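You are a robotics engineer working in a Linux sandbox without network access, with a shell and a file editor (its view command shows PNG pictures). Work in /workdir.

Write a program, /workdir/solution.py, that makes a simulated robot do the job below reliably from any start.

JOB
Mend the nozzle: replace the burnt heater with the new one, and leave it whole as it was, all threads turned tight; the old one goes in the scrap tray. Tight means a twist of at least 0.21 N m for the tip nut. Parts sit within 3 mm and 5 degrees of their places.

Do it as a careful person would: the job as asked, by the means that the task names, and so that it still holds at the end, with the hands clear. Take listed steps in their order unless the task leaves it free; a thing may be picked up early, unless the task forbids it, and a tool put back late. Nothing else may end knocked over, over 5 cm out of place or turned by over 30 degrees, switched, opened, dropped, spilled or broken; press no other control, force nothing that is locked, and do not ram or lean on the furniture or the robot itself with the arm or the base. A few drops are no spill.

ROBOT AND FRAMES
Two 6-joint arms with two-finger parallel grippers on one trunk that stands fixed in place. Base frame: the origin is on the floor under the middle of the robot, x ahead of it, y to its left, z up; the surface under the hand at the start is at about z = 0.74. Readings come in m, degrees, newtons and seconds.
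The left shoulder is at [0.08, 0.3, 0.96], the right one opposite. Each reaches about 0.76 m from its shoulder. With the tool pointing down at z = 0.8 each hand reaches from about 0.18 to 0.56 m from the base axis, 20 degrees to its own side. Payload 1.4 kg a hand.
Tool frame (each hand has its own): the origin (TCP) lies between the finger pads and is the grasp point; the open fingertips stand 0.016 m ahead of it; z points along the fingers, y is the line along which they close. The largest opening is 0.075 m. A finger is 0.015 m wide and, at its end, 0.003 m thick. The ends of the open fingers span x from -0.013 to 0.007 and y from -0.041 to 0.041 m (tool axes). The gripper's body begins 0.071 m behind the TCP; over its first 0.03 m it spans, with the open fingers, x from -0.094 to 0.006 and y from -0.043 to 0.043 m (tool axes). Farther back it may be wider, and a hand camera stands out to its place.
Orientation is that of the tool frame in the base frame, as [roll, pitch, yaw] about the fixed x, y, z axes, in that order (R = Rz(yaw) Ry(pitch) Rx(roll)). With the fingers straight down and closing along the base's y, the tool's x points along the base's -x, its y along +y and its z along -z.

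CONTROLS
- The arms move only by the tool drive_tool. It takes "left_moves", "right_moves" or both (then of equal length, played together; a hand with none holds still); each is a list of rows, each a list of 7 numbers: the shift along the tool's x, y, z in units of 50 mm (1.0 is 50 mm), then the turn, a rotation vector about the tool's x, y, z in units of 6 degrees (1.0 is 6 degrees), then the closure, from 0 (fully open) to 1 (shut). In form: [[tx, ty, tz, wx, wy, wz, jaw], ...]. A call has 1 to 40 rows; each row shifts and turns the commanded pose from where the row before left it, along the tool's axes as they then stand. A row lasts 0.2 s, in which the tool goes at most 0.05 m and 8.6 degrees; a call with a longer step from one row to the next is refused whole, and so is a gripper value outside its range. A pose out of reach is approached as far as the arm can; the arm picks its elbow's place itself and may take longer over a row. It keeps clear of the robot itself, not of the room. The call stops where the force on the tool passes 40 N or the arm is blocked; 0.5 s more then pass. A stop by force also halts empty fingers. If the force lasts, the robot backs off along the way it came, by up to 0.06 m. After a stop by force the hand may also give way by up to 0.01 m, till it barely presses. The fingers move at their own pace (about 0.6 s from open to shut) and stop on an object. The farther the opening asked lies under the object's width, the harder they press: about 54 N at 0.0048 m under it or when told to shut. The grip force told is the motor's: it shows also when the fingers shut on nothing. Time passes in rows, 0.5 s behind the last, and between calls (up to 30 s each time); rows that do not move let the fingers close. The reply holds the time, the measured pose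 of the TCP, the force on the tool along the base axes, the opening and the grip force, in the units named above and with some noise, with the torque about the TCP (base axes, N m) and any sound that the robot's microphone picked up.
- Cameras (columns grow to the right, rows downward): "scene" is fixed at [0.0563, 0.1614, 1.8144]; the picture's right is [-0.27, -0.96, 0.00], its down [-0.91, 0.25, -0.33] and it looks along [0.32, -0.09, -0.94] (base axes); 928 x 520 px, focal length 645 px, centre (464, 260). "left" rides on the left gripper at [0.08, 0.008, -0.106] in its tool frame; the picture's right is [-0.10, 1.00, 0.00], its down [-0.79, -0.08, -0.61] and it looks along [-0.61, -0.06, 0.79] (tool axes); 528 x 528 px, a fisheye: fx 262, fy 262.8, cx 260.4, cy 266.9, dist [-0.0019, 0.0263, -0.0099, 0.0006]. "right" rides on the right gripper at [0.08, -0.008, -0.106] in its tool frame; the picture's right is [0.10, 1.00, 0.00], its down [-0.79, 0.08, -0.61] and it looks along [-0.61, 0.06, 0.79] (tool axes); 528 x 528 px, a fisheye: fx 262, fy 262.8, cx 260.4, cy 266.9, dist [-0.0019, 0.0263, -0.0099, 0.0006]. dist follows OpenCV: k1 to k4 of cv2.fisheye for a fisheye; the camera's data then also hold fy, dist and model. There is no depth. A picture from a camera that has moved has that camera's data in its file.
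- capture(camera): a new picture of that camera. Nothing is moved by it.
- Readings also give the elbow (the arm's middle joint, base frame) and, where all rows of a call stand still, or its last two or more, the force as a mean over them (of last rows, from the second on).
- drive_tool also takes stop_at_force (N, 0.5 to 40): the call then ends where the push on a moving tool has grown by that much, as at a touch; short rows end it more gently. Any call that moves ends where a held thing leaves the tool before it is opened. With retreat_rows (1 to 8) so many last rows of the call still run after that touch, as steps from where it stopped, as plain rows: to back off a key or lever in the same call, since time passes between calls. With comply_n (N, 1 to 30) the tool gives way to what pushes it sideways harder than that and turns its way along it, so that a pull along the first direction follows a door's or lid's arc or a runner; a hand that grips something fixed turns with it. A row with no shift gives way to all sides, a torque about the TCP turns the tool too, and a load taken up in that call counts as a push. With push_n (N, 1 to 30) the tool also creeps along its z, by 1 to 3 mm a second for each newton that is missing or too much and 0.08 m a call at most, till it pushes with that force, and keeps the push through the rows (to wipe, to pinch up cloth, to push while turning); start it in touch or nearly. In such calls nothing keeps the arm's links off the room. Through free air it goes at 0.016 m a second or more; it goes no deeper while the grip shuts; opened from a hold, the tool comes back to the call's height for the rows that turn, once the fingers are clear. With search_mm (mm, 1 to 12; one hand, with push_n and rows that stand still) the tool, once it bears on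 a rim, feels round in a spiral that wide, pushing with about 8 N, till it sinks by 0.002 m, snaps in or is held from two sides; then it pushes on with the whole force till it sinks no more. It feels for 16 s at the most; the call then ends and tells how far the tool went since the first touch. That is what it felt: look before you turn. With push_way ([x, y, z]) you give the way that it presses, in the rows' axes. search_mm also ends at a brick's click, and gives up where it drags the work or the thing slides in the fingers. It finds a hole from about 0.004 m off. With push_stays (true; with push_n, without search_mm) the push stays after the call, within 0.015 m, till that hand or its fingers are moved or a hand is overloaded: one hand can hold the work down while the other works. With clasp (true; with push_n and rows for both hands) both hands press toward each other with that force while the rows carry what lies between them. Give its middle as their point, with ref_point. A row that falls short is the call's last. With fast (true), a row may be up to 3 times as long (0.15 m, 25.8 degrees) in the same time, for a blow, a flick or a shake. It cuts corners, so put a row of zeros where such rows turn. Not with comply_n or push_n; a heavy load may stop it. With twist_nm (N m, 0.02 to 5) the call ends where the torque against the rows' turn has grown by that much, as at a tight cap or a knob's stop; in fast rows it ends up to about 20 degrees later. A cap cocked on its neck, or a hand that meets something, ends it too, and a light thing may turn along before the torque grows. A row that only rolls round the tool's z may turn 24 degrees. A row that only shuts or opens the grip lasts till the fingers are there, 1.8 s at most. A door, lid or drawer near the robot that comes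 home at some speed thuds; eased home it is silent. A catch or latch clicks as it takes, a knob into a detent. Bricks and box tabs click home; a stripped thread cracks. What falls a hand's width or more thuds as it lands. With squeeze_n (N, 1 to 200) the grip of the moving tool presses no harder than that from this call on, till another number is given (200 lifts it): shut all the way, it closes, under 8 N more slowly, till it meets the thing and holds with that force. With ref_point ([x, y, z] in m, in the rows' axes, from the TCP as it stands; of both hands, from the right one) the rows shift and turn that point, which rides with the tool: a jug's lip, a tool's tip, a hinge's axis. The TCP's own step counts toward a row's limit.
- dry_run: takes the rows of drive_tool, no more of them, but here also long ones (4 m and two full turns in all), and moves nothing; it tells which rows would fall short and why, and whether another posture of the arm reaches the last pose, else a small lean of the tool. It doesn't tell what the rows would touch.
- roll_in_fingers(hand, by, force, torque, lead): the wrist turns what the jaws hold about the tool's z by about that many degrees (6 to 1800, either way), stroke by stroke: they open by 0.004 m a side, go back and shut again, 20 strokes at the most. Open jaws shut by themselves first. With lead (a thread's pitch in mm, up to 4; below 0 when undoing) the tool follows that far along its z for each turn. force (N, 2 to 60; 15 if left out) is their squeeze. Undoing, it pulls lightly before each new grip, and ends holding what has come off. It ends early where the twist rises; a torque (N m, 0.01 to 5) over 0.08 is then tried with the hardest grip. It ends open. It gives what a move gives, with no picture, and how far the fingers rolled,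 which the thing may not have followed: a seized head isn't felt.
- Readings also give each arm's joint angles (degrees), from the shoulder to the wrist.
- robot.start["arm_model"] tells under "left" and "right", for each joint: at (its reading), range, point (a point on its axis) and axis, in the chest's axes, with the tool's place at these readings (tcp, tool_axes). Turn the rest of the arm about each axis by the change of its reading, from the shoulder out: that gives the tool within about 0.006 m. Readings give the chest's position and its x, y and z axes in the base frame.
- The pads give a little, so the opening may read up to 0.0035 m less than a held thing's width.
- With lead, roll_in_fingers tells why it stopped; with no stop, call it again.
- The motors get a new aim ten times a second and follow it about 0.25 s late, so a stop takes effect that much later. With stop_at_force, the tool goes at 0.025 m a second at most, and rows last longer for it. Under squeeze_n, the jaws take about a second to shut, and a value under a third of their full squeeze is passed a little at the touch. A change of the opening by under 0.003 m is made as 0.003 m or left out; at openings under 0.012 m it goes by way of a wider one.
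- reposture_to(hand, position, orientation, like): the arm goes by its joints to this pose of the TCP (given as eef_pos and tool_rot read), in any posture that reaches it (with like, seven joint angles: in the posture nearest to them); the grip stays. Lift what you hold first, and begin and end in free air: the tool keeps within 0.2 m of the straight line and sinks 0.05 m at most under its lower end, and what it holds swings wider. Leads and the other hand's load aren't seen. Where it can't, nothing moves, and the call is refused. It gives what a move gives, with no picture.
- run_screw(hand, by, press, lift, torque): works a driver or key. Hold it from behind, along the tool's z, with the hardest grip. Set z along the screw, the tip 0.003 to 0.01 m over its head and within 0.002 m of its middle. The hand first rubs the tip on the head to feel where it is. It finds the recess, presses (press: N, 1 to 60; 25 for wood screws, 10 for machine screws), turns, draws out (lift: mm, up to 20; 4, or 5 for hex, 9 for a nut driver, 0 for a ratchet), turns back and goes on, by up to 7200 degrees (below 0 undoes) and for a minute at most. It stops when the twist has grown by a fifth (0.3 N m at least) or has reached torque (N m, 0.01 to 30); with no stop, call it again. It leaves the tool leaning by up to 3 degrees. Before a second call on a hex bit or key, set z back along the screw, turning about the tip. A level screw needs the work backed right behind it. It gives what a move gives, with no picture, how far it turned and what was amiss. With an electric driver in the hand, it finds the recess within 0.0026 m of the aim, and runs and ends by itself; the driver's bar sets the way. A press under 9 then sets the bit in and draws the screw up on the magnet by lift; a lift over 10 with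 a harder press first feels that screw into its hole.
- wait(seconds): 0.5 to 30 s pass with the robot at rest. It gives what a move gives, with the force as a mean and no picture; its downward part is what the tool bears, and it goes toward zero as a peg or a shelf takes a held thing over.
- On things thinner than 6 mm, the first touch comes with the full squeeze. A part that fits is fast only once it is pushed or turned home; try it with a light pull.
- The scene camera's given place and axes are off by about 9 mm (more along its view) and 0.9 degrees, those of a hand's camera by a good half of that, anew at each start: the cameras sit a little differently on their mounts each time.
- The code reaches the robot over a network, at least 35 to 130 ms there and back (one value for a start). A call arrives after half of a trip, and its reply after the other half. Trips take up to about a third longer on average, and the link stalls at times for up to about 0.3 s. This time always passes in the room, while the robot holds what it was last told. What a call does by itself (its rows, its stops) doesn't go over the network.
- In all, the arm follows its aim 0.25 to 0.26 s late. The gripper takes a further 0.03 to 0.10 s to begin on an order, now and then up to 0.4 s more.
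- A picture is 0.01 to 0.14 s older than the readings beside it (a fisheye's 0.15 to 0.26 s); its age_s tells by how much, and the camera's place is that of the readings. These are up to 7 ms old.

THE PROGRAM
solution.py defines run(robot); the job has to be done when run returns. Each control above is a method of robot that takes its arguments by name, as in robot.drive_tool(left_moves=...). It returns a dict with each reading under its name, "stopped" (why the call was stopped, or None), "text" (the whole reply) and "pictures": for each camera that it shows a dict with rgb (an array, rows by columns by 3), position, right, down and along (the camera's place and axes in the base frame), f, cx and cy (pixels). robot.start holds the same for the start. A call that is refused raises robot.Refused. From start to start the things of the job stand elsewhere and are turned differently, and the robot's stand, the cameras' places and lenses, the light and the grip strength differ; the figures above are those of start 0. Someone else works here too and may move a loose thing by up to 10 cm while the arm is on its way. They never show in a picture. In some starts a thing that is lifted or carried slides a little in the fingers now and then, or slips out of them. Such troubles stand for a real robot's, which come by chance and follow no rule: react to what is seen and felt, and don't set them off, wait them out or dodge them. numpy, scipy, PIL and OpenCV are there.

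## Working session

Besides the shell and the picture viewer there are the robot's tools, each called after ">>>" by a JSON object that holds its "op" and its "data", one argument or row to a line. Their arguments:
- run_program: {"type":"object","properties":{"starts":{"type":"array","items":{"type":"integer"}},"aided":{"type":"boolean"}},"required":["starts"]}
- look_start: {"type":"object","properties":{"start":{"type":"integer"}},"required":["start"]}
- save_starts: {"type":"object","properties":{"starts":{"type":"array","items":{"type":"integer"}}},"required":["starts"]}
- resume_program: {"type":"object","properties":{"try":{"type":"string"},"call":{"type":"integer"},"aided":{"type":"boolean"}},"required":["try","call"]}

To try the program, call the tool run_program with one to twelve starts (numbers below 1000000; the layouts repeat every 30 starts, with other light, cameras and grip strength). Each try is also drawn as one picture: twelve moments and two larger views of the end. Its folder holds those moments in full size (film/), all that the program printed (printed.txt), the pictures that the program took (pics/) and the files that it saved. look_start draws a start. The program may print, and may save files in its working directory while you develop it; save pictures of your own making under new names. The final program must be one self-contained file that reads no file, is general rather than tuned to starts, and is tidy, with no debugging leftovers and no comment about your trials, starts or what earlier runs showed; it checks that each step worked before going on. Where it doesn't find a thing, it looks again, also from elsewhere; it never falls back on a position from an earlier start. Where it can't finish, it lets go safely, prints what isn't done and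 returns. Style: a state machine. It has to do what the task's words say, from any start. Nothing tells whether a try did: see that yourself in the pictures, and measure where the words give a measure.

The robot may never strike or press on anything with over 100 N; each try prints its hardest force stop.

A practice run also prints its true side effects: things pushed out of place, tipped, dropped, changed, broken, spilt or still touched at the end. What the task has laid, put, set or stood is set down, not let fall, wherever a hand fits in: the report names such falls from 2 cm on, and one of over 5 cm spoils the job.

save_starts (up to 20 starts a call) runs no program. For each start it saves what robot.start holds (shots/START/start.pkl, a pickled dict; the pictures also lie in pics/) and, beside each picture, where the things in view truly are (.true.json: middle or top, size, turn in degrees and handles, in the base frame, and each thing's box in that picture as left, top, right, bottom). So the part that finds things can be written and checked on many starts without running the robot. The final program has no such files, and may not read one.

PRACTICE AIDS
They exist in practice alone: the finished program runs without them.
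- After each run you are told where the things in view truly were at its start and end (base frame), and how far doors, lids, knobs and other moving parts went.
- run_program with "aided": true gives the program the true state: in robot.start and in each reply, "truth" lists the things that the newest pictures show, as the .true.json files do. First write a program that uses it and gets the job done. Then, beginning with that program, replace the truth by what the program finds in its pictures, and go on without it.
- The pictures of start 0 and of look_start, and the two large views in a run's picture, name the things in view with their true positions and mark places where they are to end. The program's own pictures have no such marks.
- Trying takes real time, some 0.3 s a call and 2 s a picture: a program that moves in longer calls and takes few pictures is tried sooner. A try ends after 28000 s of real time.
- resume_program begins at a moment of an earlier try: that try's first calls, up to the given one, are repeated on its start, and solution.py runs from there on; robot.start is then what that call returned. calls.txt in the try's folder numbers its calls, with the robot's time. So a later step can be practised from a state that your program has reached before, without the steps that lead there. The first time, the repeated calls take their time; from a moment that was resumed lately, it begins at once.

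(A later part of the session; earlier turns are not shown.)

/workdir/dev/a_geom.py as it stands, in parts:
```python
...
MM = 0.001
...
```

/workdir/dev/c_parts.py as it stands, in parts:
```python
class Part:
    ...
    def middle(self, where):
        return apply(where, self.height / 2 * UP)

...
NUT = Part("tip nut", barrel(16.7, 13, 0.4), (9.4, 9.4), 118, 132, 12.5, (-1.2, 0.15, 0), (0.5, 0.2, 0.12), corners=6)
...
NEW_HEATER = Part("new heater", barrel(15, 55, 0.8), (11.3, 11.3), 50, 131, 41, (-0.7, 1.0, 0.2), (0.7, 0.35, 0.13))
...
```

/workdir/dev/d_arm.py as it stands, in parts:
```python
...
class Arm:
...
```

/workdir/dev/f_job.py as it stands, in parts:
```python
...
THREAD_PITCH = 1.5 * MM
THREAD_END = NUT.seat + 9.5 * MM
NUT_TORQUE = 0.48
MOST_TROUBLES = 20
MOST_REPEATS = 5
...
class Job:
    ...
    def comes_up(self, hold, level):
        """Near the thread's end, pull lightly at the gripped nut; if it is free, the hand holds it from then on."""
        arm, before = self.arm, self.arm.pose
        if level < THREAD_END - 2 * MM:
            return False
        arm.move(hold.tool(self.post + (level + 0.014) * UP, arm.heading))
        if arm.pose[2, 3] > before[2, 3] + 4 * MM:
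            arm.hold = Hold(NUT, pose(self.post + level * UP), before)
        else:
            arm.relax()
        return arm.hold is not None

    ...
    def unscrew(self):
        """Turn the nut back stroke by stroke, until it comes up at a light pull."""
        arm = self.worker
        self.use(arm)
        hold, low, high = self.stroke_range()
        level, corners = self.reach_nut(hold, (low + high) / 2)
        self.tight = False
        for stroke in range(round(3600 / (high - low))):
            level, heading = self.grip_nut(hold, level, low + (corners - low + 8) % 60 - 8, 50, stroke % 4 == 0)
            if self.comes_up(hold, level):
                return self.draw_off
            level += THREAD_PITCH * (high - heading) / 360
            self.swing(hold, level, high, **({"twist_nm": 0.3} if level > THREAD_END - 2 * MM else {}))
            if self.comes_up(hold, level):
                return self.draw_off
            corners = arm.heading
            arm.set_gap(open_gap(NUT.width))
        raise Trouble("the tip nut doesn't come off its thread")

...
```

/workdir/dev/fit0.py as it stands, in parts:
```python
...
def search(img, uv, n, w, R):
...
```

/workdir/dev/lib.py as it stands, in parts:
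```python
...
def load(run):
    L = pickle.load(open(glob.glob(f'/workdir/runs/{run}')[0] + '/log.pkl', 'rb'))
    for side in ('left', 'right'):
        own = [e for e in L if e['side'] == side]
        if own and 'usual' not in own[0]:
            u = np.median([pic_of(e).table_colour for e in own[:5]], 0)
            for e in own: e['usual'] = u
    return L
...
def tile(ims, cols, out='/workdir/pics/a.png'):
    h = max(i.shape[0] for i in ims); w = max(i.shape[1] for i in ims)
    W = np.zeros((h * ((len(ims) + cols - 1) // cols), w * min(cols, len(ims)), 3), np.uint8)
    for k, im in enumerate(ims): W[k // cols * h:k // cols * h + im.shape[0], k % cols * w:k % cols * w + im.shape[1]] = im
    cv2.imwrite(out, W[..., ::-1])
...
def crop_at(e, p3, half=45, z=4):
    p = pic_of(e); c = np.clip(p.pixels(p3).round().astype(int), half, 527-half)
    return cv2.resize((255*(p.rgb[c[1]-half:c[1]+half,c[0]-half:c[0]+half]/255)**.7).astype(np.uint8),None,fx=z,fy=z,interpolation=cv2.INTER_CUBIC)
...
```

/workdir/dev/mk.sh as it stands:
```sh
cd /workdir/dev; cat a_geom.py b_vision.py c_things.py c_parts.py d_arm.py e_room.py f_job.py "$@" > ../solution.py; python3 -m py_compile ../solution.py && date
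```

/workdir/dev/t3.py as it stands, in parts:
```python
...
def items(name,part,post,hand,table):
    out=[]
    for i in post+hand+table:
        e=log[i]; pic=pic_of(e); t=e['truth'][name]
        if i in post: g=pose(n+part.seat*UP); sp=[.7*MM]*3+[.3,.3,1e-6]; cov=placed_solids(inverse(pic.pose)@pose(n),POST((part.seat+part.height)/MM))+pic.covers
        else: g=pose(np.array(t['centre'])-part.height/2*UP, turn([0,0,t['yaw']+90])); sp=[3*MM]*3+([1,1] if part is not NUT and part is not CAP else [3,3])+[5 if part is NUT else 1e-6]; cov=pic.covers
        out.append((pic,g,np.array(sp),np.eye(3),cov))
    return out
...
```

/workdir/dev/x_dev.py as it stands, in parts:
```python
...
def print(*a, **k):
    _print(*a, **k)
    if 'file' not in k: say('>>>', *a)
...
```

```bash
cd /workdir/runs && for r in 024_start10 024_start21 024_start9; do echo $r; grep -B32 -m1 "== draw_off part=tip nut" $r/dev.txt | cut -c1-150 | grep -v "fast\|n=1 grip.*gap=53" ; done
```

```text
024_start10
[ 121  197.8]       l n=0 grip=[  0.2  -2.3 135.3] hd=-86.1 lag=[ 0.   0.2 -0.3  0.6 -0.1  0.1] F=[-1.  0.  1.] Mz=0.02 gap=28.3 {'squeeze_n': 50}
[ 122  202.0]       l n=17 grip=[  1.6   2.3 135.5] hd=34.5 lag=[ 0.1  0.7 -0.6  0.7  0.2  0.6] F=[-5.  3. -1.] Mz=-0.06 gap=28.3 
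[ 123  203.4]       l n=0 grip=[  1.7   2.1 135.9] hd=34.5 lag=[ 0.1  0.7 -0.6  0.8  0.3  0.6] F=[ 0.  0. -0.] Mz=0.0 gap=53.2 
[ 126  207.8]       l n=0 grip=[  0.4  -1.8 135.7] hd=-85.8 lag=[-0.   0.   0.1  0.2 -0.3 -0. ] F=[ 1.  0. -0.] Mz=0.0 gap=28.3 {'squeeze_n': 50}
[ 127  212.0]       l n=17 grip=[  1.3   1.9 135.8] hd=34.5 lag=[ 0.   0.4 -0.2  0.4  0.2  0.6] F=[-2.  2.  0.] Mz=-0.06 gap=28.3 
[ 128  212.9]       l n=0 grip=[  1.3   1.8 135.8] hd=34.5 lag=[ 0.   0.4 -0.2  0.4  0.2  0.6] F=[-1.  1.  0.] Mz=0.0 gap=53.2 
[ 131  217.3]       l n=0 grip=[ -0.   -2.2 136. ] hd=-85.6 lag=[ 0.   0.  -0.   0.3 -0.2  0. ] F=[-0.  0. -0.] Mz=0.03 gap=28.3 {'squeeze_n': 50}
[ 132  221.5]       l n=17 grip=[  1.1   1.5 136.4] hd=34.5 lag=[ 0.1  0.7 -0.7  0.8  0.4  0.6] F=[-1.  2.  1.] Mz=-0.01 gap=28.3 
[ 133  222.5]       l n=0 grip=[  1.    2.2 136.7] hd=34.4 lag=[ 0.1  0.7 -0.6  0.6  0.2  0.7] F=[-2.  0. -0.] Mz=0.01 gap=53.2 
[ 135  224.5]   look#14 sighted=True trim=[-0.   0.3 -0.1 -0.   0.1  0.1]
[ 135  224.5]   on_post tip nut at [ -0.2  -0.3 124.5] yaw=33.9 lean=0.5 score=0.72 true z=126.5 yaw=4.0 tilt=0
[ 139  228.3]       l n=0 grip=[  0.    1.2 134.9] hd=-86.2 lag=[-0.1  0.1 -0.2 -0.1  0.  -0. ] F=[-0. -0. -0.] Mz=-0.04 gap=28.3 {'squeeze_n': 50}
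[ 140  232.5]       l n=17 grip=[ -1.    0.2 135.4] hd=34.9 lag=[ 0.2  0.3 -0.2  0.1  1.8  0.2] F=[-4.  2.  0.] Mz=-0.02 gap=28.3 
[ 141  233.9]       l n=0 grip=[ -1.3  -0.3 135.7] hd=34.8 lag=[ 0.4  0.5 -0.4  0.3  1.9  0.3] F=[ 0. -0. -0.] Mz=0.05 gap=53.2 
[ 144  237.8]       l n=0 grip=[  0.6  -0.5 137.1] hd=-85.3 lag=[-0.1  0.1 -0.2  0.5 -0.3 -0. ] F=[-1.  0. -1.] Mz=-0.02 gap=28.3 {'squeeze_n': 50}
[ 145  241.7]       l n=16 grip=[  1.    1.8 137.3] hd=34.7 lag=[ 0.2  0.6 -0.5  0.6  0.5  0.4] F=[-4.  3.  0.] Mz=-0.01 gap=28.3 
[ 146  243.1]       l n=0 grip=[  0.9   1.4 137.5] hd=34.6 lag=[ 0.3  0.7 -0.5  0.6  0.6  0.5] F=[ 0.  1. -1.] Mz=0.02 gap=53.2 
[ 149  247.3]       l n=0 grip=[  0.1  -1.9 137.6] hd=-85.7 lag=[-0.1  0.   0.   0.4 -0.2 -0. ] F=[ 2. -0. -0.] Mz=0.06 gap=28.3 {'squeeze_n': 50}
[ 150  251.5]       l n=17 grip=[  0.5   1.6 137.4] hd=34.7 lag=[ 0.1  0.5 -0.3  0.3  0.6  0.4] F=[-3.  0.  0.] Mz=-0.01 gap=28.3 
[ 151  252.5]       l n=1 grip=[ -1.4   1.1 145.6] hd=34.8 lag=[ 0.1 -1.  -0.5  0.2  0.1 -0. ] F=[-0. -1.  0.] Mz=-0.02 gap=28.3 
[ 151  252.5] == draw_off part=tip nut arm=left stack=4 cpu=5
024_start21
[ 128  218.2]       l n=17 grip=[  1.5   0.3 135.9] hd=28.7 lag=[-0.   0.5 -0.5  0.8  0.7  0.5] F=[-2.  2.  0.] Mz=-0.05 gap=28.2 
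[ 129  219.2]       l n=0 grip=[  0.4   1.4 136.1] hd=28.7 lag=[ 0.   0.5 -0.3  0.3  0.5  0.5] F=[-0.  2. -0.] Mz=-0.05 gap=53.4 
[ 132  223.7]       l n=0 grip=[ -0.4  -2.  137.5] hd=-91.9 lag=[-0.  -0.2  0.1  0.1 -0.2  0. ] F=[0. 0. 1.] Mz=0.02 gap=28.2 {'squeeze_n': 50}
[ 133  227.9]       l n=17 grip=[  0.4  -0.2 137.8] hd=28.7 lag=[0.  0.5 0.  0.1 1.1 0.6] F=[-0.  1.  1.] Mz=-0.04 gap=28.2 
[ 134  228.9]       l n=0 grip=[  0.9   0.8 137.6] hd=28.7 lag=[ 0.   0.5 -0.   0.2  0.8  0.6] F=[ 1. -2.  1.] Mz=0.05 gap=53.4 
[ 136  231.1]   look#14 sighted=True trim=[-0.5 -0.8 -0.4  0.2  0.   0.2]
[ 136  231.1]   on_post tip nut at [ -0.3   0.  125.1] yaw=28.8 lean=0.6 score=0.65 true z=126.5 yaw=59.0 tilt=0
[ 142  237.5]       l n=0 grip=[  0.1  -0.5 140.4] hd=-91.0 lag=[ 0.  -0.   0.7 -1.   0.3 -0.2] F=[ 1. -1.  3.] Mz=-0.06 gap=27.9 {'squeeze_n': 50}
[ 143  241.5]       l n=16 grip=[ -0.2  -0.7 140.6] hd=28.6 lag=[ 0.1  0.9 -0.1  0.2  1.   0.5] F=[-2.  2.  2.] Mz=0.0 gap=27.9 
[ 144  242.5]       l n=1 grip=[ -0.8  -1.2 141.1] hd=28.9 lag=[ 0.1  0.5 -1.6  1.6  0.9  0.1] F=[-2.  2. -5.] Mz=-0.01 gap=27.9 
[ 145  243.2]       l n=1 grip=[ -0.8  -1.9 141.1] hd=28.9 lag=[ 0.1  0.1 -0.1  0.1  0.2 -0. ] F=[ 0.  1. -3.] Mz=-0.05 gap=27.9 
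[ 146  244.2]       l n=0 grip=[ -0.7  -1.7 141.2] hd=28.9 lag=[ 0.1  0.2 -0.3  0.3  0.1 -0. ] F=[ 1. -1.  0.] Mz=0.0 gap=53.0 
[ 149  248.8]       l n=0 grip=[ -0.8  -2.6 138.3] hd=-91.6 lag=[-0.  -0.1  0.1  0.1 -0.2  0.2] F=[-1.  0.  1.] Mz=0.05 gap=28.2 {'squeeze_n': 50}
[ 150  253.0]       l n=17 grip=[  1.3   0.5 138.6] hd=28.7 lag=[ 0.   0.7 -0.5  0.8  0.6  0.6] F=[-2.  2.  0.] Mz=-0.04 gap=28.2 
[ 151  254.0]       l n=1 grip=[  0.4   1.  139.2] hd=28.8 lag=[ 0.3 -0.1 -1.2  1.4  0.6  0.4] F=[-5.  4. -5.] Mz=0.01 gap=28.2 
[ 152  254.7]       l n=1 grip=[  1.3   0.2 139.2] hd=28.8 lag=[0.1 0.  0.  0.3 0.1 0. ] F=[ 1. -2.  1.] Mz=0.0 gap=28.2 
[ 153  255.7]       l n=0 grip=[  0.8   0.6 138.2] hd=28.8 lag=[ 0.1 -0.1 -0.1  0.2  0.1 -0. ] F=[ 1. -1.  0.] Mz=0.0 gap=53.4 
[ 156  260.1]       l n=0 grip=[ -0.3  -1.4 140.3] hd=-91.7 lag=[ 0.  -0.1  0.3 -0.1 -0.1  0.1] F=[ 1. -0. -0.] Mz=0.05 gap=28.2 {'squeeze_n': 50}
[ 157  264.3]       l n=17 grip=[  0.7   0.5 140.4] hd=29.3 lag=[ 0.1  0.4  0.4 -0.2  1.1  0.1] F=[-3.  1.  1.] Mz=0.0 gap=28.2 
[ 158  265.2]       l n=1 grip=[ -0.5  -0.  149.4] hd=29.0 lag=[ 0.3 -0.6 -0.1  0.1  0.8 -0.4] F=[-1.  1. -2.] Mz=0.0 gap=28.2 
[ 158  265.2] == draw_off part=tip nut arm=left stack=4 cpu=6
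024_start9
[ 121  193.3]       l n=0 grip=[ -0.   -0.3 137.3] hd=-86.1 lag=[-0.1 -0.1  0.2 -0.5  0.1 -0.1] F=[-3.  2.  1.] Mz=-0.03 gap=28.3 {'squeeze_n': 50}
[ 122  197.2]       l n=16 grip=[  0.2   1.9 137.7] hd=33.4 lag=[ 0.4  0.9 -0.3  0.2  1.2  0.8] F=[-1.  1.  2.] Mz=-0.06 gap=28.3 
[ 123  198.2]       l n=0 grip=[  0.1   1.9 137.6] hd=33.4 lag=[ 0.4  0.9 -0.4  0.3  1.2  0.8] F=[-2.  2. -1.] Mz=-0.02 gap=53.3 
[ 126  202.5]       l n=0 grip=[ -0.3   0.8 136.2] hd=-86.3 lag=[-0.  -0.1  0.2 -0.2  0.1 -0.2] F=[-2.  1.  0.] Mz=-0.02 gap=28.3 {'squeeze_n': 50}
[ 127  206.5]       l n=16 grip=[ -1.4   1.2 136.7] hd=33.8 lag=[ 0.5  0.8 -0.5  0.   1.6  0.4] F=[-4.  4.  0.] Mz=-0.04 gap=28.3 
[ 128  207.5]       l n=0 grip=[ -0.6   2.  136.3] hd=33.8 lag=[ 0.5  0.7 -0.3  0.   1.2  0.4] F=[-2.  2.  0.] Mz=0.0 gap=53.3 
[ 131  211.5]       l n=0 grip=[  0.1  -0.8 136.8] hd=-86.1 lag=[-0.1  0.  -0.1 -0.   0.  -0. ] F=[-2.  1.  1.] Mz=-0.03 gap=28.3 {'squeeze_n': 50}
[ 132  215.5]       l n=16 grip=[ -0.    1.4 137. ] hd=33.6 lag=[ 0.4  0.8 -0.6  0.4  1.   0.5] F=[-2.  4.  0.] Mz=-0.05 gap=28.3 
[ 133  216.4]       l n=0 grip=[  0.2   1.1 137.6] hd=33.6 lag=[ 0.4  0.8 -0.5  0.4  1.   0.5] F=[-2.  1. -1.] Mz=-0.01 gap=53.3 
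[ 135  218.4]   look#14 sighted=True trim=[-0.9  0.3  0.1 -0.1 -0.   0.1]
[ 135  218.4]   on_post tip nut at [ -0.9  -0.1 124.3] yaw=33.5 lean=1.0 score=0.67 true z=126.5 yaw=7.0 tilt=0
[ 139  222.7]       l n=0 grip=[ -0.5   1.7 136.7] hd=-86.1 lag=[ 0.   0.  -0.2  0.1  0.  -0. ] F=[ 2. -1.  2.] Mz=-0.03 gap=28.3 {'squeeze_n': 50}
[ 140  226.6]       l n=16 grip=[ -2.4  -0.1 137. ] hd=33.6 lag=[ 0.3  0.7 -0.6  0.2  2.1  0.4] F=[-4.  2.  0.] Mz=-0.03 gap=28.3 
[ 141  227.6]       l n=0 grip=[ -0.8   1.8 137. ] hd=33.7 lag=[ 0.3  0.6 -0.4  0.1  1.2  0.5] F=[-2.  1.  0.] Mz=-0.03 gap=53.3 
[ 144  231.9]       l n=0 grip=[  0.1  -1.5 139.5] hd=-86.2 lag=[-0.1  0.1 -0.1 -0.1  0.  -0. ] F=[-2.  0.  0.] Mz=0.0 gap=28.3 {'squeeze_n': 50}
[ 145  235.9]       l n=16 grip=[  0.7   1.7 139.8] hd=33.2 lag=[ 0.2  1.2 -0.9  0.8  0.7  0.8] F=[-0.  1.  3.] Mz=-0.02 gap=28.3 
[ 146  236.8]       l n=0 grip=[  0.6   1.6 139.6] hd=33.2 lag=[ 0.2  1.2 -0.9  0.8  0.7  0.8] F=[ 0. -0.  1.] Mz=-0.06 gap=53.3 
[ 149  240.7]       l n=0 grip=[ -0.4  -0.9 138.2] hd=-86.8 lag=[ 0.   0.1 -0.2  0.1 -0.1  0.1] F=[ 1. -0. -0.] Mz=0.0 gap=28.3 {'squeeze_n': 50}
[ 150  244.9]       l n=17 grip=[  0.1   1.3 138.2] hd=33.5 lag=[ 0.2  0.8 -0.7  0.6  0.9  0.6] F=[-3.  0.  0.] Mz=0.02 gap=28.3 
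[ 151  245.8]       l n=1 grip=[ -0.6   1.9 146.4] hd=33.5 lag=[ 0.3 -0.1 -0.9  0.6  0.5  0.5] F=[-3.  2. -1.] Mz=-0.01 gap=28.3 
[ 151  245.8] == draw_off part=tip nut arm=left stack=4 cpu=5
```

```bash
cd /workdir/dev && python3 - <<'EOF'
def sub(f, a, b, n=1):
    s = open(f).read(); assert s.count(a) == n, (f, a, s.count(a)); open(f, 'w').write(s.replace(a, b))
f = 'f_job.py'
sub(f, 'THREAD_END = NUT.seat + 9.5 * MM\n', 'THREAD_END = NUT.seat + 9.5 * MM\nLAST_TURNS = THREAD_END - 3.5 * MM\n')
sub(f, 'if level > THREAD_END - 2 * MM else {}', 'if level > LAST_TURNS else {}')
sub(f, 'if level < THREAD_END - 2 * MM:', 'if level < LAST_TURNS:')
EOF
cat > x_t.py <<'EOF'
RESUME=('024_start21',463)
Arm.adrift = True
STOP_AT = lambda job, name: name in ('leave_on',)
EOF
sh mk.sh x_dev.py x_t.py
```

```text
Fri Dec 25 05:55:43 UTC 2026
```

>>> {"op": "resume_program", "data": {
  "try": "024_start21",
  "call": 463,
  "aided": true
}}

```text
start 21: the program ran to its end; ended at 859 s after 91 calls; force stops 0; side effects: hn heater is still touched; picture: runs/029_start21/film.png
truly, at the start (base frame, m): new heater middle [0.535, -0.039, 0.768], turned -121.0 degrees; shield tube middle [0.48, 0.05, 0.823], turned -90.0 degrees; insulating ring middle [0.48, 0.05, 0.853], turned -90.0 degrees; tip nut middle [0.48, 0.05, 0.865], turned -90.0 degrees; tip cap middle [0.48, 0.05, 0.881], turned -90.0 degrees; burnt heater middle [0.48, 0.05, 0.817], turned -90.0 degrees; scrap top [0.5, -0.23, 0.744], turned -90.0 degrees; scrap tray middle [0.5, -0.23, 0.754], turned -90.0 degrees; core middle [0.249, 0.03, 0.764], turned -78.0 degrees
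truly, at the end (base frame, m): new heater middle [0.48, 0.05, 0.818], turned -123.0 degrees; shield tube middle [0.483, 0.226, 0.765], turned -70.0 degrees; tip cap middle [0.426, 0.189, 0.748], turned -76.0 degrees; burnt heater middle [0.499, -0.236, 0.771], turned -141.0 degrees; scrap top [0.5, -0.23, 0.744], turned -90.0 degrees; scrap tray middle [0.5, -0.23, 0.754], turned -90.0 degrees; leaflet middle [0.799, 0.085, 0.873], turned -85.0 degrees
end leave_on clock 859.0 calls 554
```

```bash
cd /workdir/runs && cut -c1-230 029_start21/dev.txt | grep -v " n=" 
```

```text
[ 463    0.0] == recover part=new heater arm=left stack=0 cpu=0
[ 465  739.1] == pick_up part=new heater arm=left stack=0 cpu=0
[ 467  747.2] == pick_up part=new heater arm=right stack=0 cpu=3
[ 472  757.0]   look#0 sighted=False trim=[-0.8 -1.4  0.7 -0.2 -0.2 -0.2]
[ 472  757.0]   spot new heater r=0.025 -> True [594.8 -84.5 753.6] axis=[-0.8   0.61  0.03] err=[-1.5 -2.4 -0.5] truetilt=90 scores=[(0.51, 0), (0.21, 0), (0.06, 0), (0.05, 0)]
[ 475  759.9]   look#1 sighted=False trim=[-0.8 -1.4  0.7 -0.2 -0.2 -0.2]
[ 475  759.9]   spot new heater r=0.025 -> True [593.5 -83.4 754.5] axis=[-0.8   0.6   0.03] err=[-3.  -1.5  0.3] truetilt=90 scores=[(0.44, 0), (0.23, 0), (0.08, 0), (0.06, 0)]
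[ 487  773.7]   look#2 sighted=False trim=[-0.8 -1.4  0.7 -0.2 -0.2 -0.2] held share=0.59 foot_in_tool=[-37.8  -0.4  31.3] axis=[ 0.818  0.007 -0.576] lean=88.4 foot=[ 127.  -125.6   67.7] err=[-3.9 -0.2  1.5] truetilt=91
[ 487  773.7] == park part=new heater arm=right stack=0 cpu=7
[ 490  781.0]   look#3 sighted=False trim=[-0.8 -1.4  0.7 -0.2 -0.2 -0.2] held share=0.66 foot_in_tool=[-37.7  -0.4  31.7] axis=[ 0.81   0.006 -0.587] lean=20.1 foot=[-112.1  -58.6   66.4] err=[-0.7 -1.5  4.2] truetilt=159
[ 499  791.0]   look#4 sighted=False trim=[-0.8 -1.4  0.7 -0.2 -0.2 -0.2]
[ 499  791.0]   spot new heater r=0.075 -> True [369.7  -8.6 740.6] axis=[-0. -0.  1.] err=[-1.  -0.8  1.1] truetilt=180 scores=[(0.58, 1), (0.07, 0), (0.05, 0), (0.05, 0)]
[ 499  791.0] == pick_up part=new heater arm=right stack=0 cpu=8
[ 500  796.8] == pick_up part=new heater arm=left stack=0 cpu=8
[ 504  804.4]   look#5 sighted=True trim=[ 0.1  0.7 -1.5  0.2 -0.  -0.1]
[ 504  804.4]   spot new heater r=0.025 -> True [370.7  -8.4 737.1] axis=[-0.  0.  1.] err=[-0.  -0.5 -2.4] truetilt=180 scores=[(0.52, 1)]
[ 507  807.1]   look#6 sighted=True trim=[ 0.3  0.6 -1.   0.1  0.1 -0.1]
[ 507  807.1]   spot new heater r=0.025 -> True [370.5  -8.3 737.9] axis=[ 0. -0.  1.] err=[-0.1 -0.5 -1.6] truetilt=180 scores=[(0.43, 1)]
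[ 516  817.2]   look#7 sighted=True trim=[ 0.4  0.9 -1.1  0.1 -0.   0.1] held share=0.63 foot_in_tool=[13.4 -0.3 44.5] axis=[-0.342  0.006 -0.94 ] lean=1.7 foot=[-106.4  -54.8   55.5] err=[-0.5 -1.5 -0. ] truetilt=178
[ 516  817.2] == put_on part=new heater arm=left stack=0 cpu=9
[ 519  822.8]   look#8 sighted=True trim=[ 0.1 -0.3  0.3 -0.  -0.  -0. ] held share=0.66 foot_in_tool=[13.4 -0.4 44.8] axis=[-0.344  0.007 -0.939] lean=1.1 foot=[ -2.4  -1.4 168.1] err=[ 0.2  0.5 -2.4] truetilt=179
[ 525  828.2]   look#9 sighted=True trim=[-0.1 -0.  -0.2 -0.  -0.1  0. ] held share=0.66 foot_in_tool=[13.5 -0.3 44.6] axis=[-0.343  0.007 -0.939] lean=0.9 foot=[ -2.7  -0.3 157.3] err=[-0.3 -0.1 -1.2] truetilt=179
[ 554  859.0] == leave_on part=new heater arm=left stack=0 cpu=10
```

View /workdir/runs/029_start21/film.png

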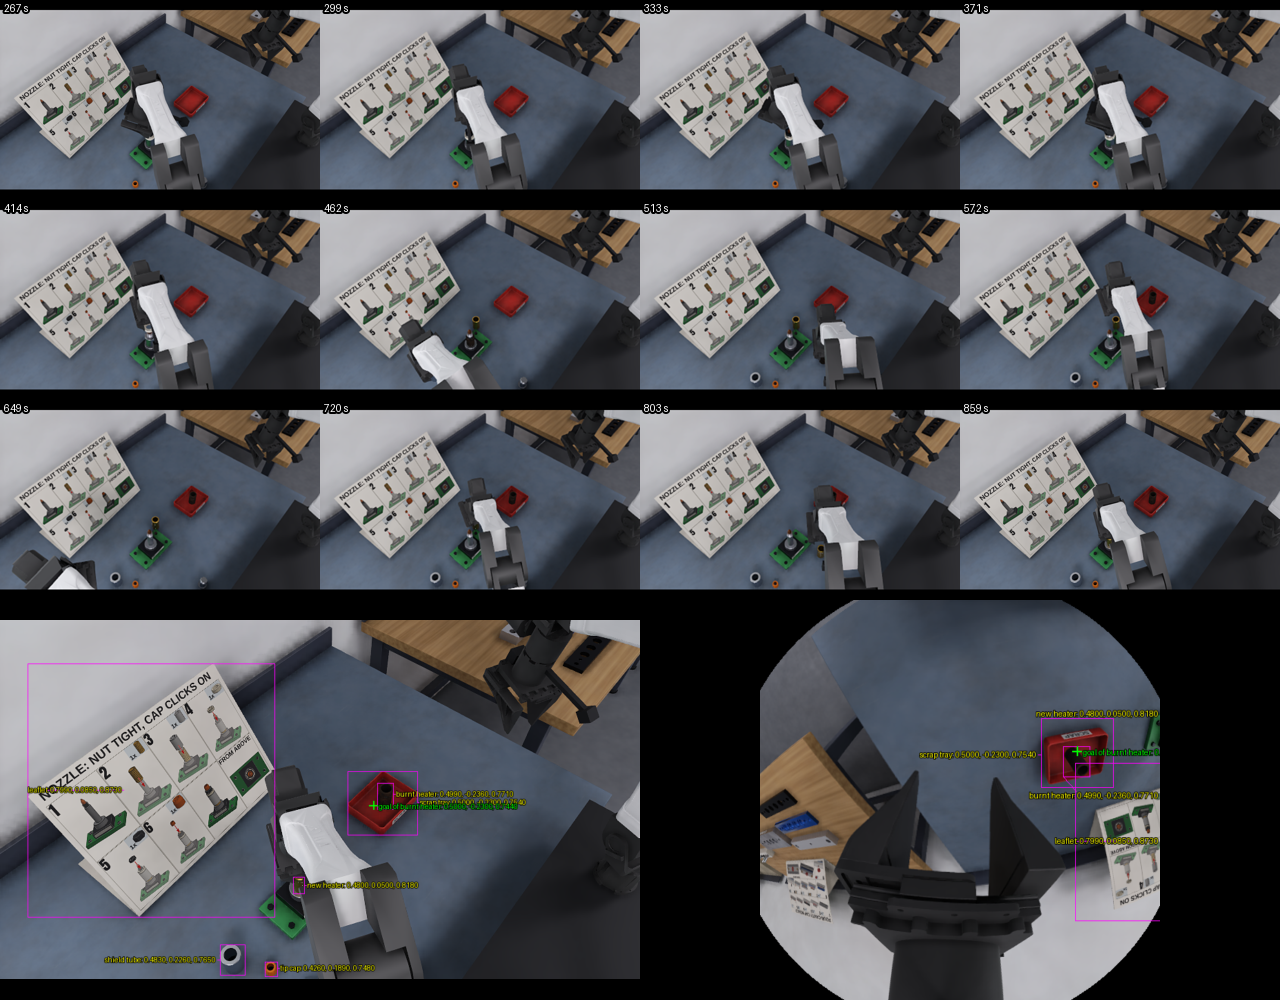

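```bash
cd /workdir/runs && sed -n '/look#9/,$p' 029_start21/dev.txt | cut -c1-170; sed -n '/look#1 /,/look#2/p' 029_start21/dev.txt | cut -c1-170; cd ../dev; cat > t13.py <<'EOF'
exec(open('/workdir/dev/lib.py').read())
ims = []
L = load('029_start21')
for k in (1, 6, 7, 9):
    e = L[k]; w = e['tool'] @ e['hold'][1] if e['hold'] else e['loose']['new heater']
    ims.append(crop_at(e, NEW_HEATER.middle(w), 55, 3))
L = load('024_start14')
for e in L:
    if e['hold'] and e['hold'][0] == 'new heater': ims.append(crop_at(e, NEW_HEATER.middle(e['tool'] @ e['hold'][1]), 55, 3))
L = load('024_start9')
for e in L:
    if e['hold'] and e['hold'][0] == 'new heater': ims.append(crop_at(e, NEW_HEATER.middle(e['tool'] @ e['hold'][1]), 55, 3))
tile(ims[:8], 4)
EOF
python3 t13.py
```

```text
[ 525  828.2]   look#9 sighted=True trim=[-0.1 -0.  -0.2 -0.  -0.1  0. ] held share=0.66 foot_in_tool=[13.5 -0.3 44.6] axis=[-0.343  0.007 -0.939] lean=0.9 foot=[ -2.7  -
[ 526  830.2]       l n=4 foot=[ -2.8   2.  130.1] hd=-31.2 lag=[-0.1 -1.   0.3 -0.9  0.4  0.2] F=[ 1. -1. -0.] Mz=-0.01 gap=29.6 
[ 527  831.2]       l n=1 foot=[ -1.    0.1 130.7] hd=-31.2 lag=[-0.1 -1.5  0.2 -1.  -0.4  0.2] F=[ 2. -1. -1.] Mz=0.0 gap=29.6 
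[ 528  832.2]       l n=1 foot=[ -1.    0.9 130.5] hd=-31.0 lag=[-0.  -1.7  0.2 -0.9  0.3  0. ] F=[ 3. -1. -1.] Mz=-0.04 gap=29.6 
[ 529  833.2]       l n=1 foot=[ -2.3  -0.1 130.6] hd=-31.4 lag=[ 0.  -1.6 -0.7  0.4 -0.1 -0.2] F=[ 0. -1. -2.] Mz=0.0 gap=29.6 
[ 530  834.2]       l n=1 foot=[  0.4   0.1 133.3] hd=-31.1 lag=[ 0.  -1.8 -0.1 -0.8  0.3  0.2] F=[-0.  0. -2.] Mz=0.01 gap=29.6 
[ 531  835.4]       l n=2 foot=[ -2.2   1.2 123.7] hd=-31.1 lag=[-0.1 -1.1 -0.1 -0.3 -0.3 -0.1] F=[ 1. -2. -2.] Mz=-0.01 gap=29.6 
[ 532  836.3]       l n=1 foot=[ -2.2   1.2 120.5] hd=-31.1 lag=[ 0.1 -1.1  0.2 -0.5 -0.1 -0.2] F=[ 2. -2. -1.] Mz=-0.02 gap=29.6 
[ 533  837.3]       l n=1 foot=[ -0.8   0.7 115.1] hd=-31.3 lag=[-0.  -1.  -0.3  0.2 -0.2 -0. ] F=[ 3. -2. -0.] Mz=0.05 gap=29.6 
[ 534  838.3]       l n=1 foot=[ -0.3   0.  112.7] hd=-31.2 lag=[ 0.1 -1.  -0.3  0.2 -0.2  0.3] F=[ 0.  1. -2.] Mz=0.01 gap=29.6 
[ 535  839.3]       l n=1 foot=[ -0.2   0.4 109.2] hd=-31.3 lag=[ 0.  -0.9 -0.2  0.2 -0.1  0.2] F=[ 1. -2. -1.] Mz=0.0 gap=29.6 
[ 536  840.3]       l n=1 foot=[ -0.5   0.1 108.1] hd=-31.3 lag=[ 0.1 -0.7  0.2 -0.2 -0.2  0.3] F=[ 2. -2. -0.] Mz=-0.01 gap=29.6 
[ 537  841.2]       l n=1 foot=[ -0.3   0.  103. ] hd=-31.3 lag=[ 0.1  0.4 -0.   0.   0.2  0.3] F=[ 0. -0. -1.] Mz=0.02 gap=29.6 
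[ 538  842.2]       l n=1 foot=[ -0.3   0.1 102.7] hd=-31.1 lag=[ 0.  -0.1  0.7 -0.8  0.2  0.2] F=[-0. -0. -0.] Mz=0.0 gap=29.6 
[ 539  843.4]       l n=2 foot=[-0.4  0.1 96.6] hd=-31.1 lag=[-0.1  0.5  0.1 -0.2 -0.1 -0.2] F=[ 1.  0. -0.] Mz=0.02 gap=29.6 
[ 540  844.4]       l n=1 foot=[-0.2  0.5 91.7] hd=-31.1 lag=[-0.   0.3  0.7 -0.6 -0.2 -0.1] F=[ 0. -0. -1.] Mz=-0.02 gap=29.6 
[ 541  845.4]       l n=1 foot=[-0.5 -0.3 87.1] hd=-31.3 lag=[ 0.  -0.7 -0.2  0.1 -0.3 -0. ] F=[ 1.  0. -1.] Mz=-0.02 gap=29.6 
[ 542  846.4]       l n=1 foot=[-0.4  0.2 84.3] hd=-31.2 lag=[ 0.1  0.6  0.3 -0.4  0.5  0.3] F=[1. 0. 0.] Mz=-0.01 gap=29.6 
[ 543  847.3]       l n=1 foot=[-0.5  0.2 79.3] hd=-31.1 lag=[-0.   0.7 -0.1 -0.   0.   0. ] F=[ 1. -1. -1.] Mz=0.0 gap=29.6 
[ 544  848.3]       l n=1 foot=[-0.4  0.2 75.8] hd=-31.2 lag=[-0.   0.8 -0.1  0.  -0.  -0.1] F=[ 1. -2. -1.] Mz=-0.01 gap=29.6 
[ 545  849.3]       l n=1 foot=[-0.6  0.2 72.7] hd=-31.2 lag=[ 0.1  0.8  0.  -0.1  0.1  0.1] F=[ 1.  0. -1.] Mz=-0.01 gap=29.6 
[ 546  850.3]       l n=1 foot=[-0.5  0.2 68. ] hd=-31.2 lag=[-0.   0.7  0.  -0.1  0.   0.1] F=[ 0. -0. -1.] Mz=0.0 gap=29.6 
[ 547  851.3]       l n=1 foot=[-0.4  0.1 62.5] hd=-31.2 lag=[-0.   0.5  0.1 -0.1 -0.   0. ] F=[ 0.  0. -0.] Mz=0.01 gap=29.6 
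[ 548  852.2]       l n=1 foot=[-0.2  0.  60.2] hd=-31.2 lag=[ 0.1 -0.3  0.1 -0.1 -0.  -0. ] F=[ 2. -1. -0.] Mz=-0.01 gap=29.6 
[ 549  853.2]       l n=1 foot=[-0.4  0.1 55.8] hd=-31.2 lag=[ 0.1  0.9 -0.4  0.4  0.   0.1] F=[ 0. -1. -0.] Mz=-0.02 gap=29.6 
[ 550  854.2]       l n=1 foot=[-0.2  0.  53.5] hd=-31.2 lag=[ 0.   0.9 -0.8  0.4  0.   0. ] F=[-2.  1. -2.] Mz=0.01 gap=29.6 
[ 551  855.4]       l n=2 foot=[-0.3  0.1 48.3] hd=-31.1 lag=[-0.1  0.7 -0.1 -0.1 -0.  -0.1] F=[ 1. -0. -1.] Mz=0.02 gap=29.6 
[ 552  856.4]       l n=1 foot=[-0.2  0.  47.5] hd=-31.1 lag=[-0.   0.9  0.5 -0.7 -0.1 -0.1] F=[0. 0. 5.] Mz=-0.03 gap=29.6 
[ 553  857.6]       l n=2 foot=[-0.1 -0.  47.2] hd=-31.2 lag=[ 0.   1.1  1.  -1.5 -0.  -0. ] F=[1. 0. 7.] Mz=0.04 gap=29.6 
[ 554  859.0]       l n=3 foot=[-0.6 -0.8 47.2] hd=-31.2 lag=[-0.1  1.7  1.1 -1.8 -0.  -0. ] F=[ 0. -1.  8.] Mz=0.03 gap=29.6 
[ 554  859.0] == leave_on part=new heater arm=left stack=0 cpu=10
[ 475  759.9]   look#1 sighted=False trim=[-0.8 -1.4  0.7 -0.2 -0.2 -0.2]
[ 475  759.9]   spot new heater r=0.025 -> True [593.5 -83.4 754.5] axis=[-0.8   0.6   0.03] err=[-3.  -1.5  0.3] truetilt=90 scores=[(0.44, 0), (0.23, 0), (0.08, 0), (0.
[ 476  761.6]       r n=3 grip=[  87.4 -109.8   18. ] hd=-16.8 lag=[ 0.1  1.3 -0.2 -0.3 -0.2 -0.4] F=[-2. -2.  0.] Mz=-0.02 gap=74.5 
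[ 477  762.6]       r n=1 grip=[  86.2 -110.9   11.3] hd=-16.5 lag=[-0.1  1.1 -0.8  0.4 -0.1 -0.2] F=[-4. -3.  0.] Mz=0.03 gap=74.5 
[ 478  763.6]       r n=1 grip=[  90.3 -108.6   16.2] hd=-16.8 lag=[-0.3 -0.9 -0.3  0.1 -0.1  0.3] F=[-0. -0. -1.] Mz=-0.01 gap=74.5 
[ 479  764.6]       r n=1 grip=[  90.  -108.2   16. ] hd=-16.8 lag=[-0.3 -0.9  0.7  0.1 -0.4  0. ] F=[ 2.  2. -1.] Mz=0.04 gap=74.5 
[ 480  765.6]       r n=1 grip=[  86.2 -111.7   11.8] hd=-16.6 lag=[-0.3 -1.   0.2  0.5  0.4 -0.1] F=[ 1. -1. -1.] Mz=-0.01 gap=74.5 
[ 481  766.5]       r n=1 grip=[  87.3 -110.7   14.6] hd=-17.0 lag=[-0.2 -1.1 -0.3 -0.1 -0.5  0.1] F=[-0.  1. -0.] Mz=-0.02 gap=74.5 
[ 482  767.5]       r n=1 grip=[  87.7 -110.6   14.8] hd=-16.8 lag=[-0.1 -0.4 -0.1 -0.7 -0.6 -0.2] F=[-1.  1.  0.] Mz=-0.03 gap=74.5 
[ 483  768.3]       r n=1 grip=[  87.7 -110.4   14.1] hd=-16.8 lag=[ 0.  -0.1  0.   0.1  0.1 -0.1] F=[ 1.  2. -0.] Mz=0.01 gap=74.5 
[ 484  771.0]       r n=0 grip=[  87.  -110.7   13.7] hd=-16.7 lag=[ 0.1 -0.1 -0.1  0.1  0.1  0. ] F=[0. 0. 0.] Mz=-0.03 gap=28.9 {'squeeze_n': 40}
[ 485  772.6]       r n=4 foot=[ 124.  -124.3   66.9] hd=-16.8 lag=[ 0.  -2.4  0.7 -0.6 -0.  -0.1] F=[ 1.  1. -2.] Mz=0.0 gap=28.9 
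[ 487  773.7]   look#2 sighted=False trim=[-0.8 -1.4  0.7 -0.2 -0.2 -0.2] held share=0.59 foot_in_tool=[-37.8  -0.4  31.3] axis=[ 0.818  0.007 -0.576] lean=88.4 foot=[ 12
```

View /workdir/pics/a.png

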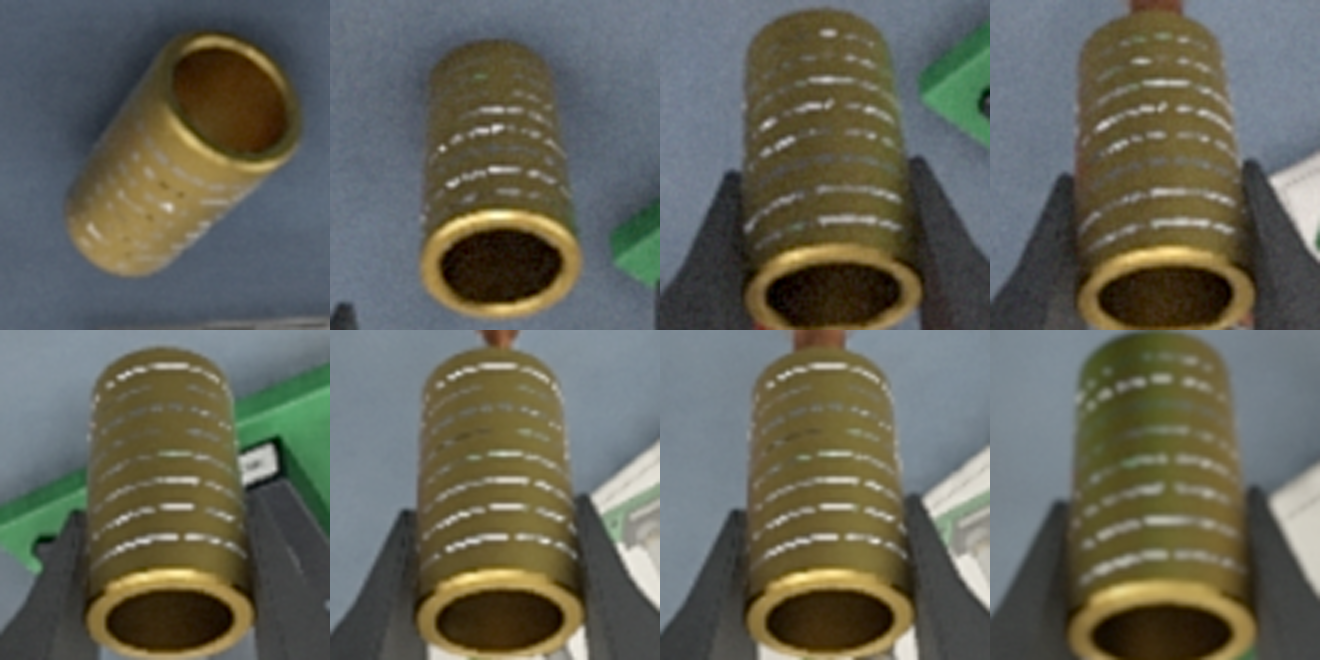

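```bash
cd /workdir/dev && cat > t14.py <<'EOF'
import glob, re, sys
from collections import defaultdict
R = defaultdict(list)
for f in sorted(glob.glob(f'/workdir/runs/{sys.argv[1]}/dev.txt')):
    L = open(f).read().split('\n')
    for i, l in enumerate(L):
        m = re.search(r'== (leave_on|start_nut|press_cap) part=(.*) arm', l)
        if m:
            z = re.search(r'foot=\[(.*?)\]', L[i-1])
            if z: R[m.group(1), m.group(2)].append(float(z.group(1).split()[2]))
        m = re.search(r'on_post (.*) at \[(.*?)\].*score=([\d.]+)', l)
        if m and 'leave_on' in [x for x in L[:i] if '== ' in x][-1]: R['seen', m.group(1)].append((float(m.group(2).split()[2]), float(m.group(3))))
for k, v in R.items(): print(k, v)
EOF
python3 t14.py '02[34]_*'
```

```text
('leave_on', 'new heater') [46.6, 47.1, 48.2, 47.2, 46.7, 47.5, 46.2, 47.2, 47.4, 48.1, 48.3, 46.9, 47.8, 48.4, 47.2]
('leave_on', 'shield tube') [55.4, 55.4, 56.1, 55.8, 56.6, 55.8, 55.8, 55.7, 55.3, 56.3, 55.5, 55.9, 56.3, 56.6]
('leave_on', 'insulating ring') [106.5, 107.7, 107.3, 107.0, 107.5, 106.5, 107.9, 107.1, 108.0, 107.3, 107.7, 107.8, 107.3, 107.8]
('start_nut', 'tip nut') [124.7, 126.3, 124.7, 127.9, 129.4, 123.8, 124.8, 126.1, 125.1, 125.6, 125.7, 125.5, 125.9, 125.2]
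('press_cap', 'tip cap') [134.1, 133.1, 133.1, 134.1, 132.7, 132.7, 134.2, 133.3, 132.7, 133.4, 133.6, 134.2, 134.1, 133.8]
('leave_on', 'tip cap') [133.1, 131.8, 131.7, 132.8, 131.5, 131.1, 132.8, 131.8, 131.8, 132.3, 132.2, 133.0, 132.7, 132.5]
('seen', 'new heater') [(48.3, 0.4), (47.4, 0.36), (48.2, 0.4), (46.1, 0.38), (48.8, 0.38), (48.5, 0.39), (46.8, 0.43), (48.6, 0.45), (48.6, 0.41), (48.9, 0.45), (47.4, 0.39)]
('seen', 'shield tube') [(55.6, 0.45), (56.3, 0.53), (56.7, 0.44), (55.9, 0.48), (55.8, 0.48), (55.9, 0.53), (56.5, 0.53), (55.4, 0.43), (55.5, 0.47), (55.8, 0.57), (56.0, 0.47)]
('seen', 'insulating ring') [(108.5, 0.5), (108.5, 0.51), (107.7, 0.65), (108.5, 0.51), (108.3, 0.46), (107.8, 0.46), (108.3, 0.47), (108.3, 0.57), (108.2, 0.5), (108.3, 0.49), (108.6, 0.46)]
('seen', 'tip cap') [(132.1, 0.61), (132.5, 0.6), (132.1, 0.52), (131.9, 0.6), (132.3, 0.62), (132.9, 0.72), (131.9, 0.52), (132.1, 0.63), (132.2, 0.63), (132.1, 0.56), (132.1, 0.52)]
```

```bash
cd /workdir/dev && cat > x_t.py <<'EOF'
RESUME=('024_start21',463)
Arm.adrift = True
_g = Job.grasps
def grasps(job, part, where, skew=0):
    if abs(skew) < 45 and where[0, 3] > 0.55: return iter(())
    return _g(job, part, where, skew)
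Job.grasps = grasps
STOP_AT = lambda job, name: name in ('put_on',)
EOF
sh mk.sh x_dev.py x_t.py
```

```text
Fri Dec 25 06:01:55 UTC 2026
```

>>> {"op": "resume_program", "data": {
  "try": "024_start21",
  "call": 463,
  "aided": true
}}

```text
start 21: the program ran to its end; ended at 1256 s after 270 calls; force stops 0; side effects: hn heater is still touched; picture: runs/030_start21/film.png
truly, at the start (base frame, m): new heater middle [0.535, -0.039, 0.768], turned -121.0 degrees; shield tube middle [0.48, 0.05, 0.823], turned -90.0 degrees; insulating ring middle [0.48, 0.05, 0.853], turned -90.0 degrees; tip nut middle [0.48, 0.05, 0.865], turned -90.0 degrees; tip cap middle [0.48, 0.05, 0.881], turned -90.0 degrees; burnt heater middle [0.48, 0.05, 0.817], turned -90.0 degrees; scrap top [0.5, -0.23, 0.744], turned -90.0 degrees; scrap tray middle [0.5, -0.23, 0.754], turned -90.0 degrees; core middle [0.249, 0.03, 0.764], turned -78.0 degrees
truly, at the end (base frame, m): new heater middle [0.461, 0.312, 0.825], turned -73.0 degrees; shield tube middle [0.483, 0.226, 0.765], turned -70.0 degrees; insulating ring middle [0.382, 0.259, 0.745], turned -67.0 degrees; tip nut middle [0.349, 0.167, 0.746], turned 13.0 degrees; tip cap middle [0.426, 0.189, 0.748], turned -76.0 degrees; burnt heater middle [0.499, -0.236, 0.771], turned -141.0 degrees; scrap top [0.5, -0.23, 0.744], turned -90.0 degrees; scrap tray middle [0.5, -0.23, 0.754], turned -90.0 degrees; core middle [0.249, 0.03, 0.764], turned -78.0 degrees; leaflet middle [0.799, 0.085, 0.873], turned -85.0 degrees
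Trouble: the new heater isn't where it was.
Trouble: the new heater isn't where it was.
end put_on clock 1255.5 calls 733
```

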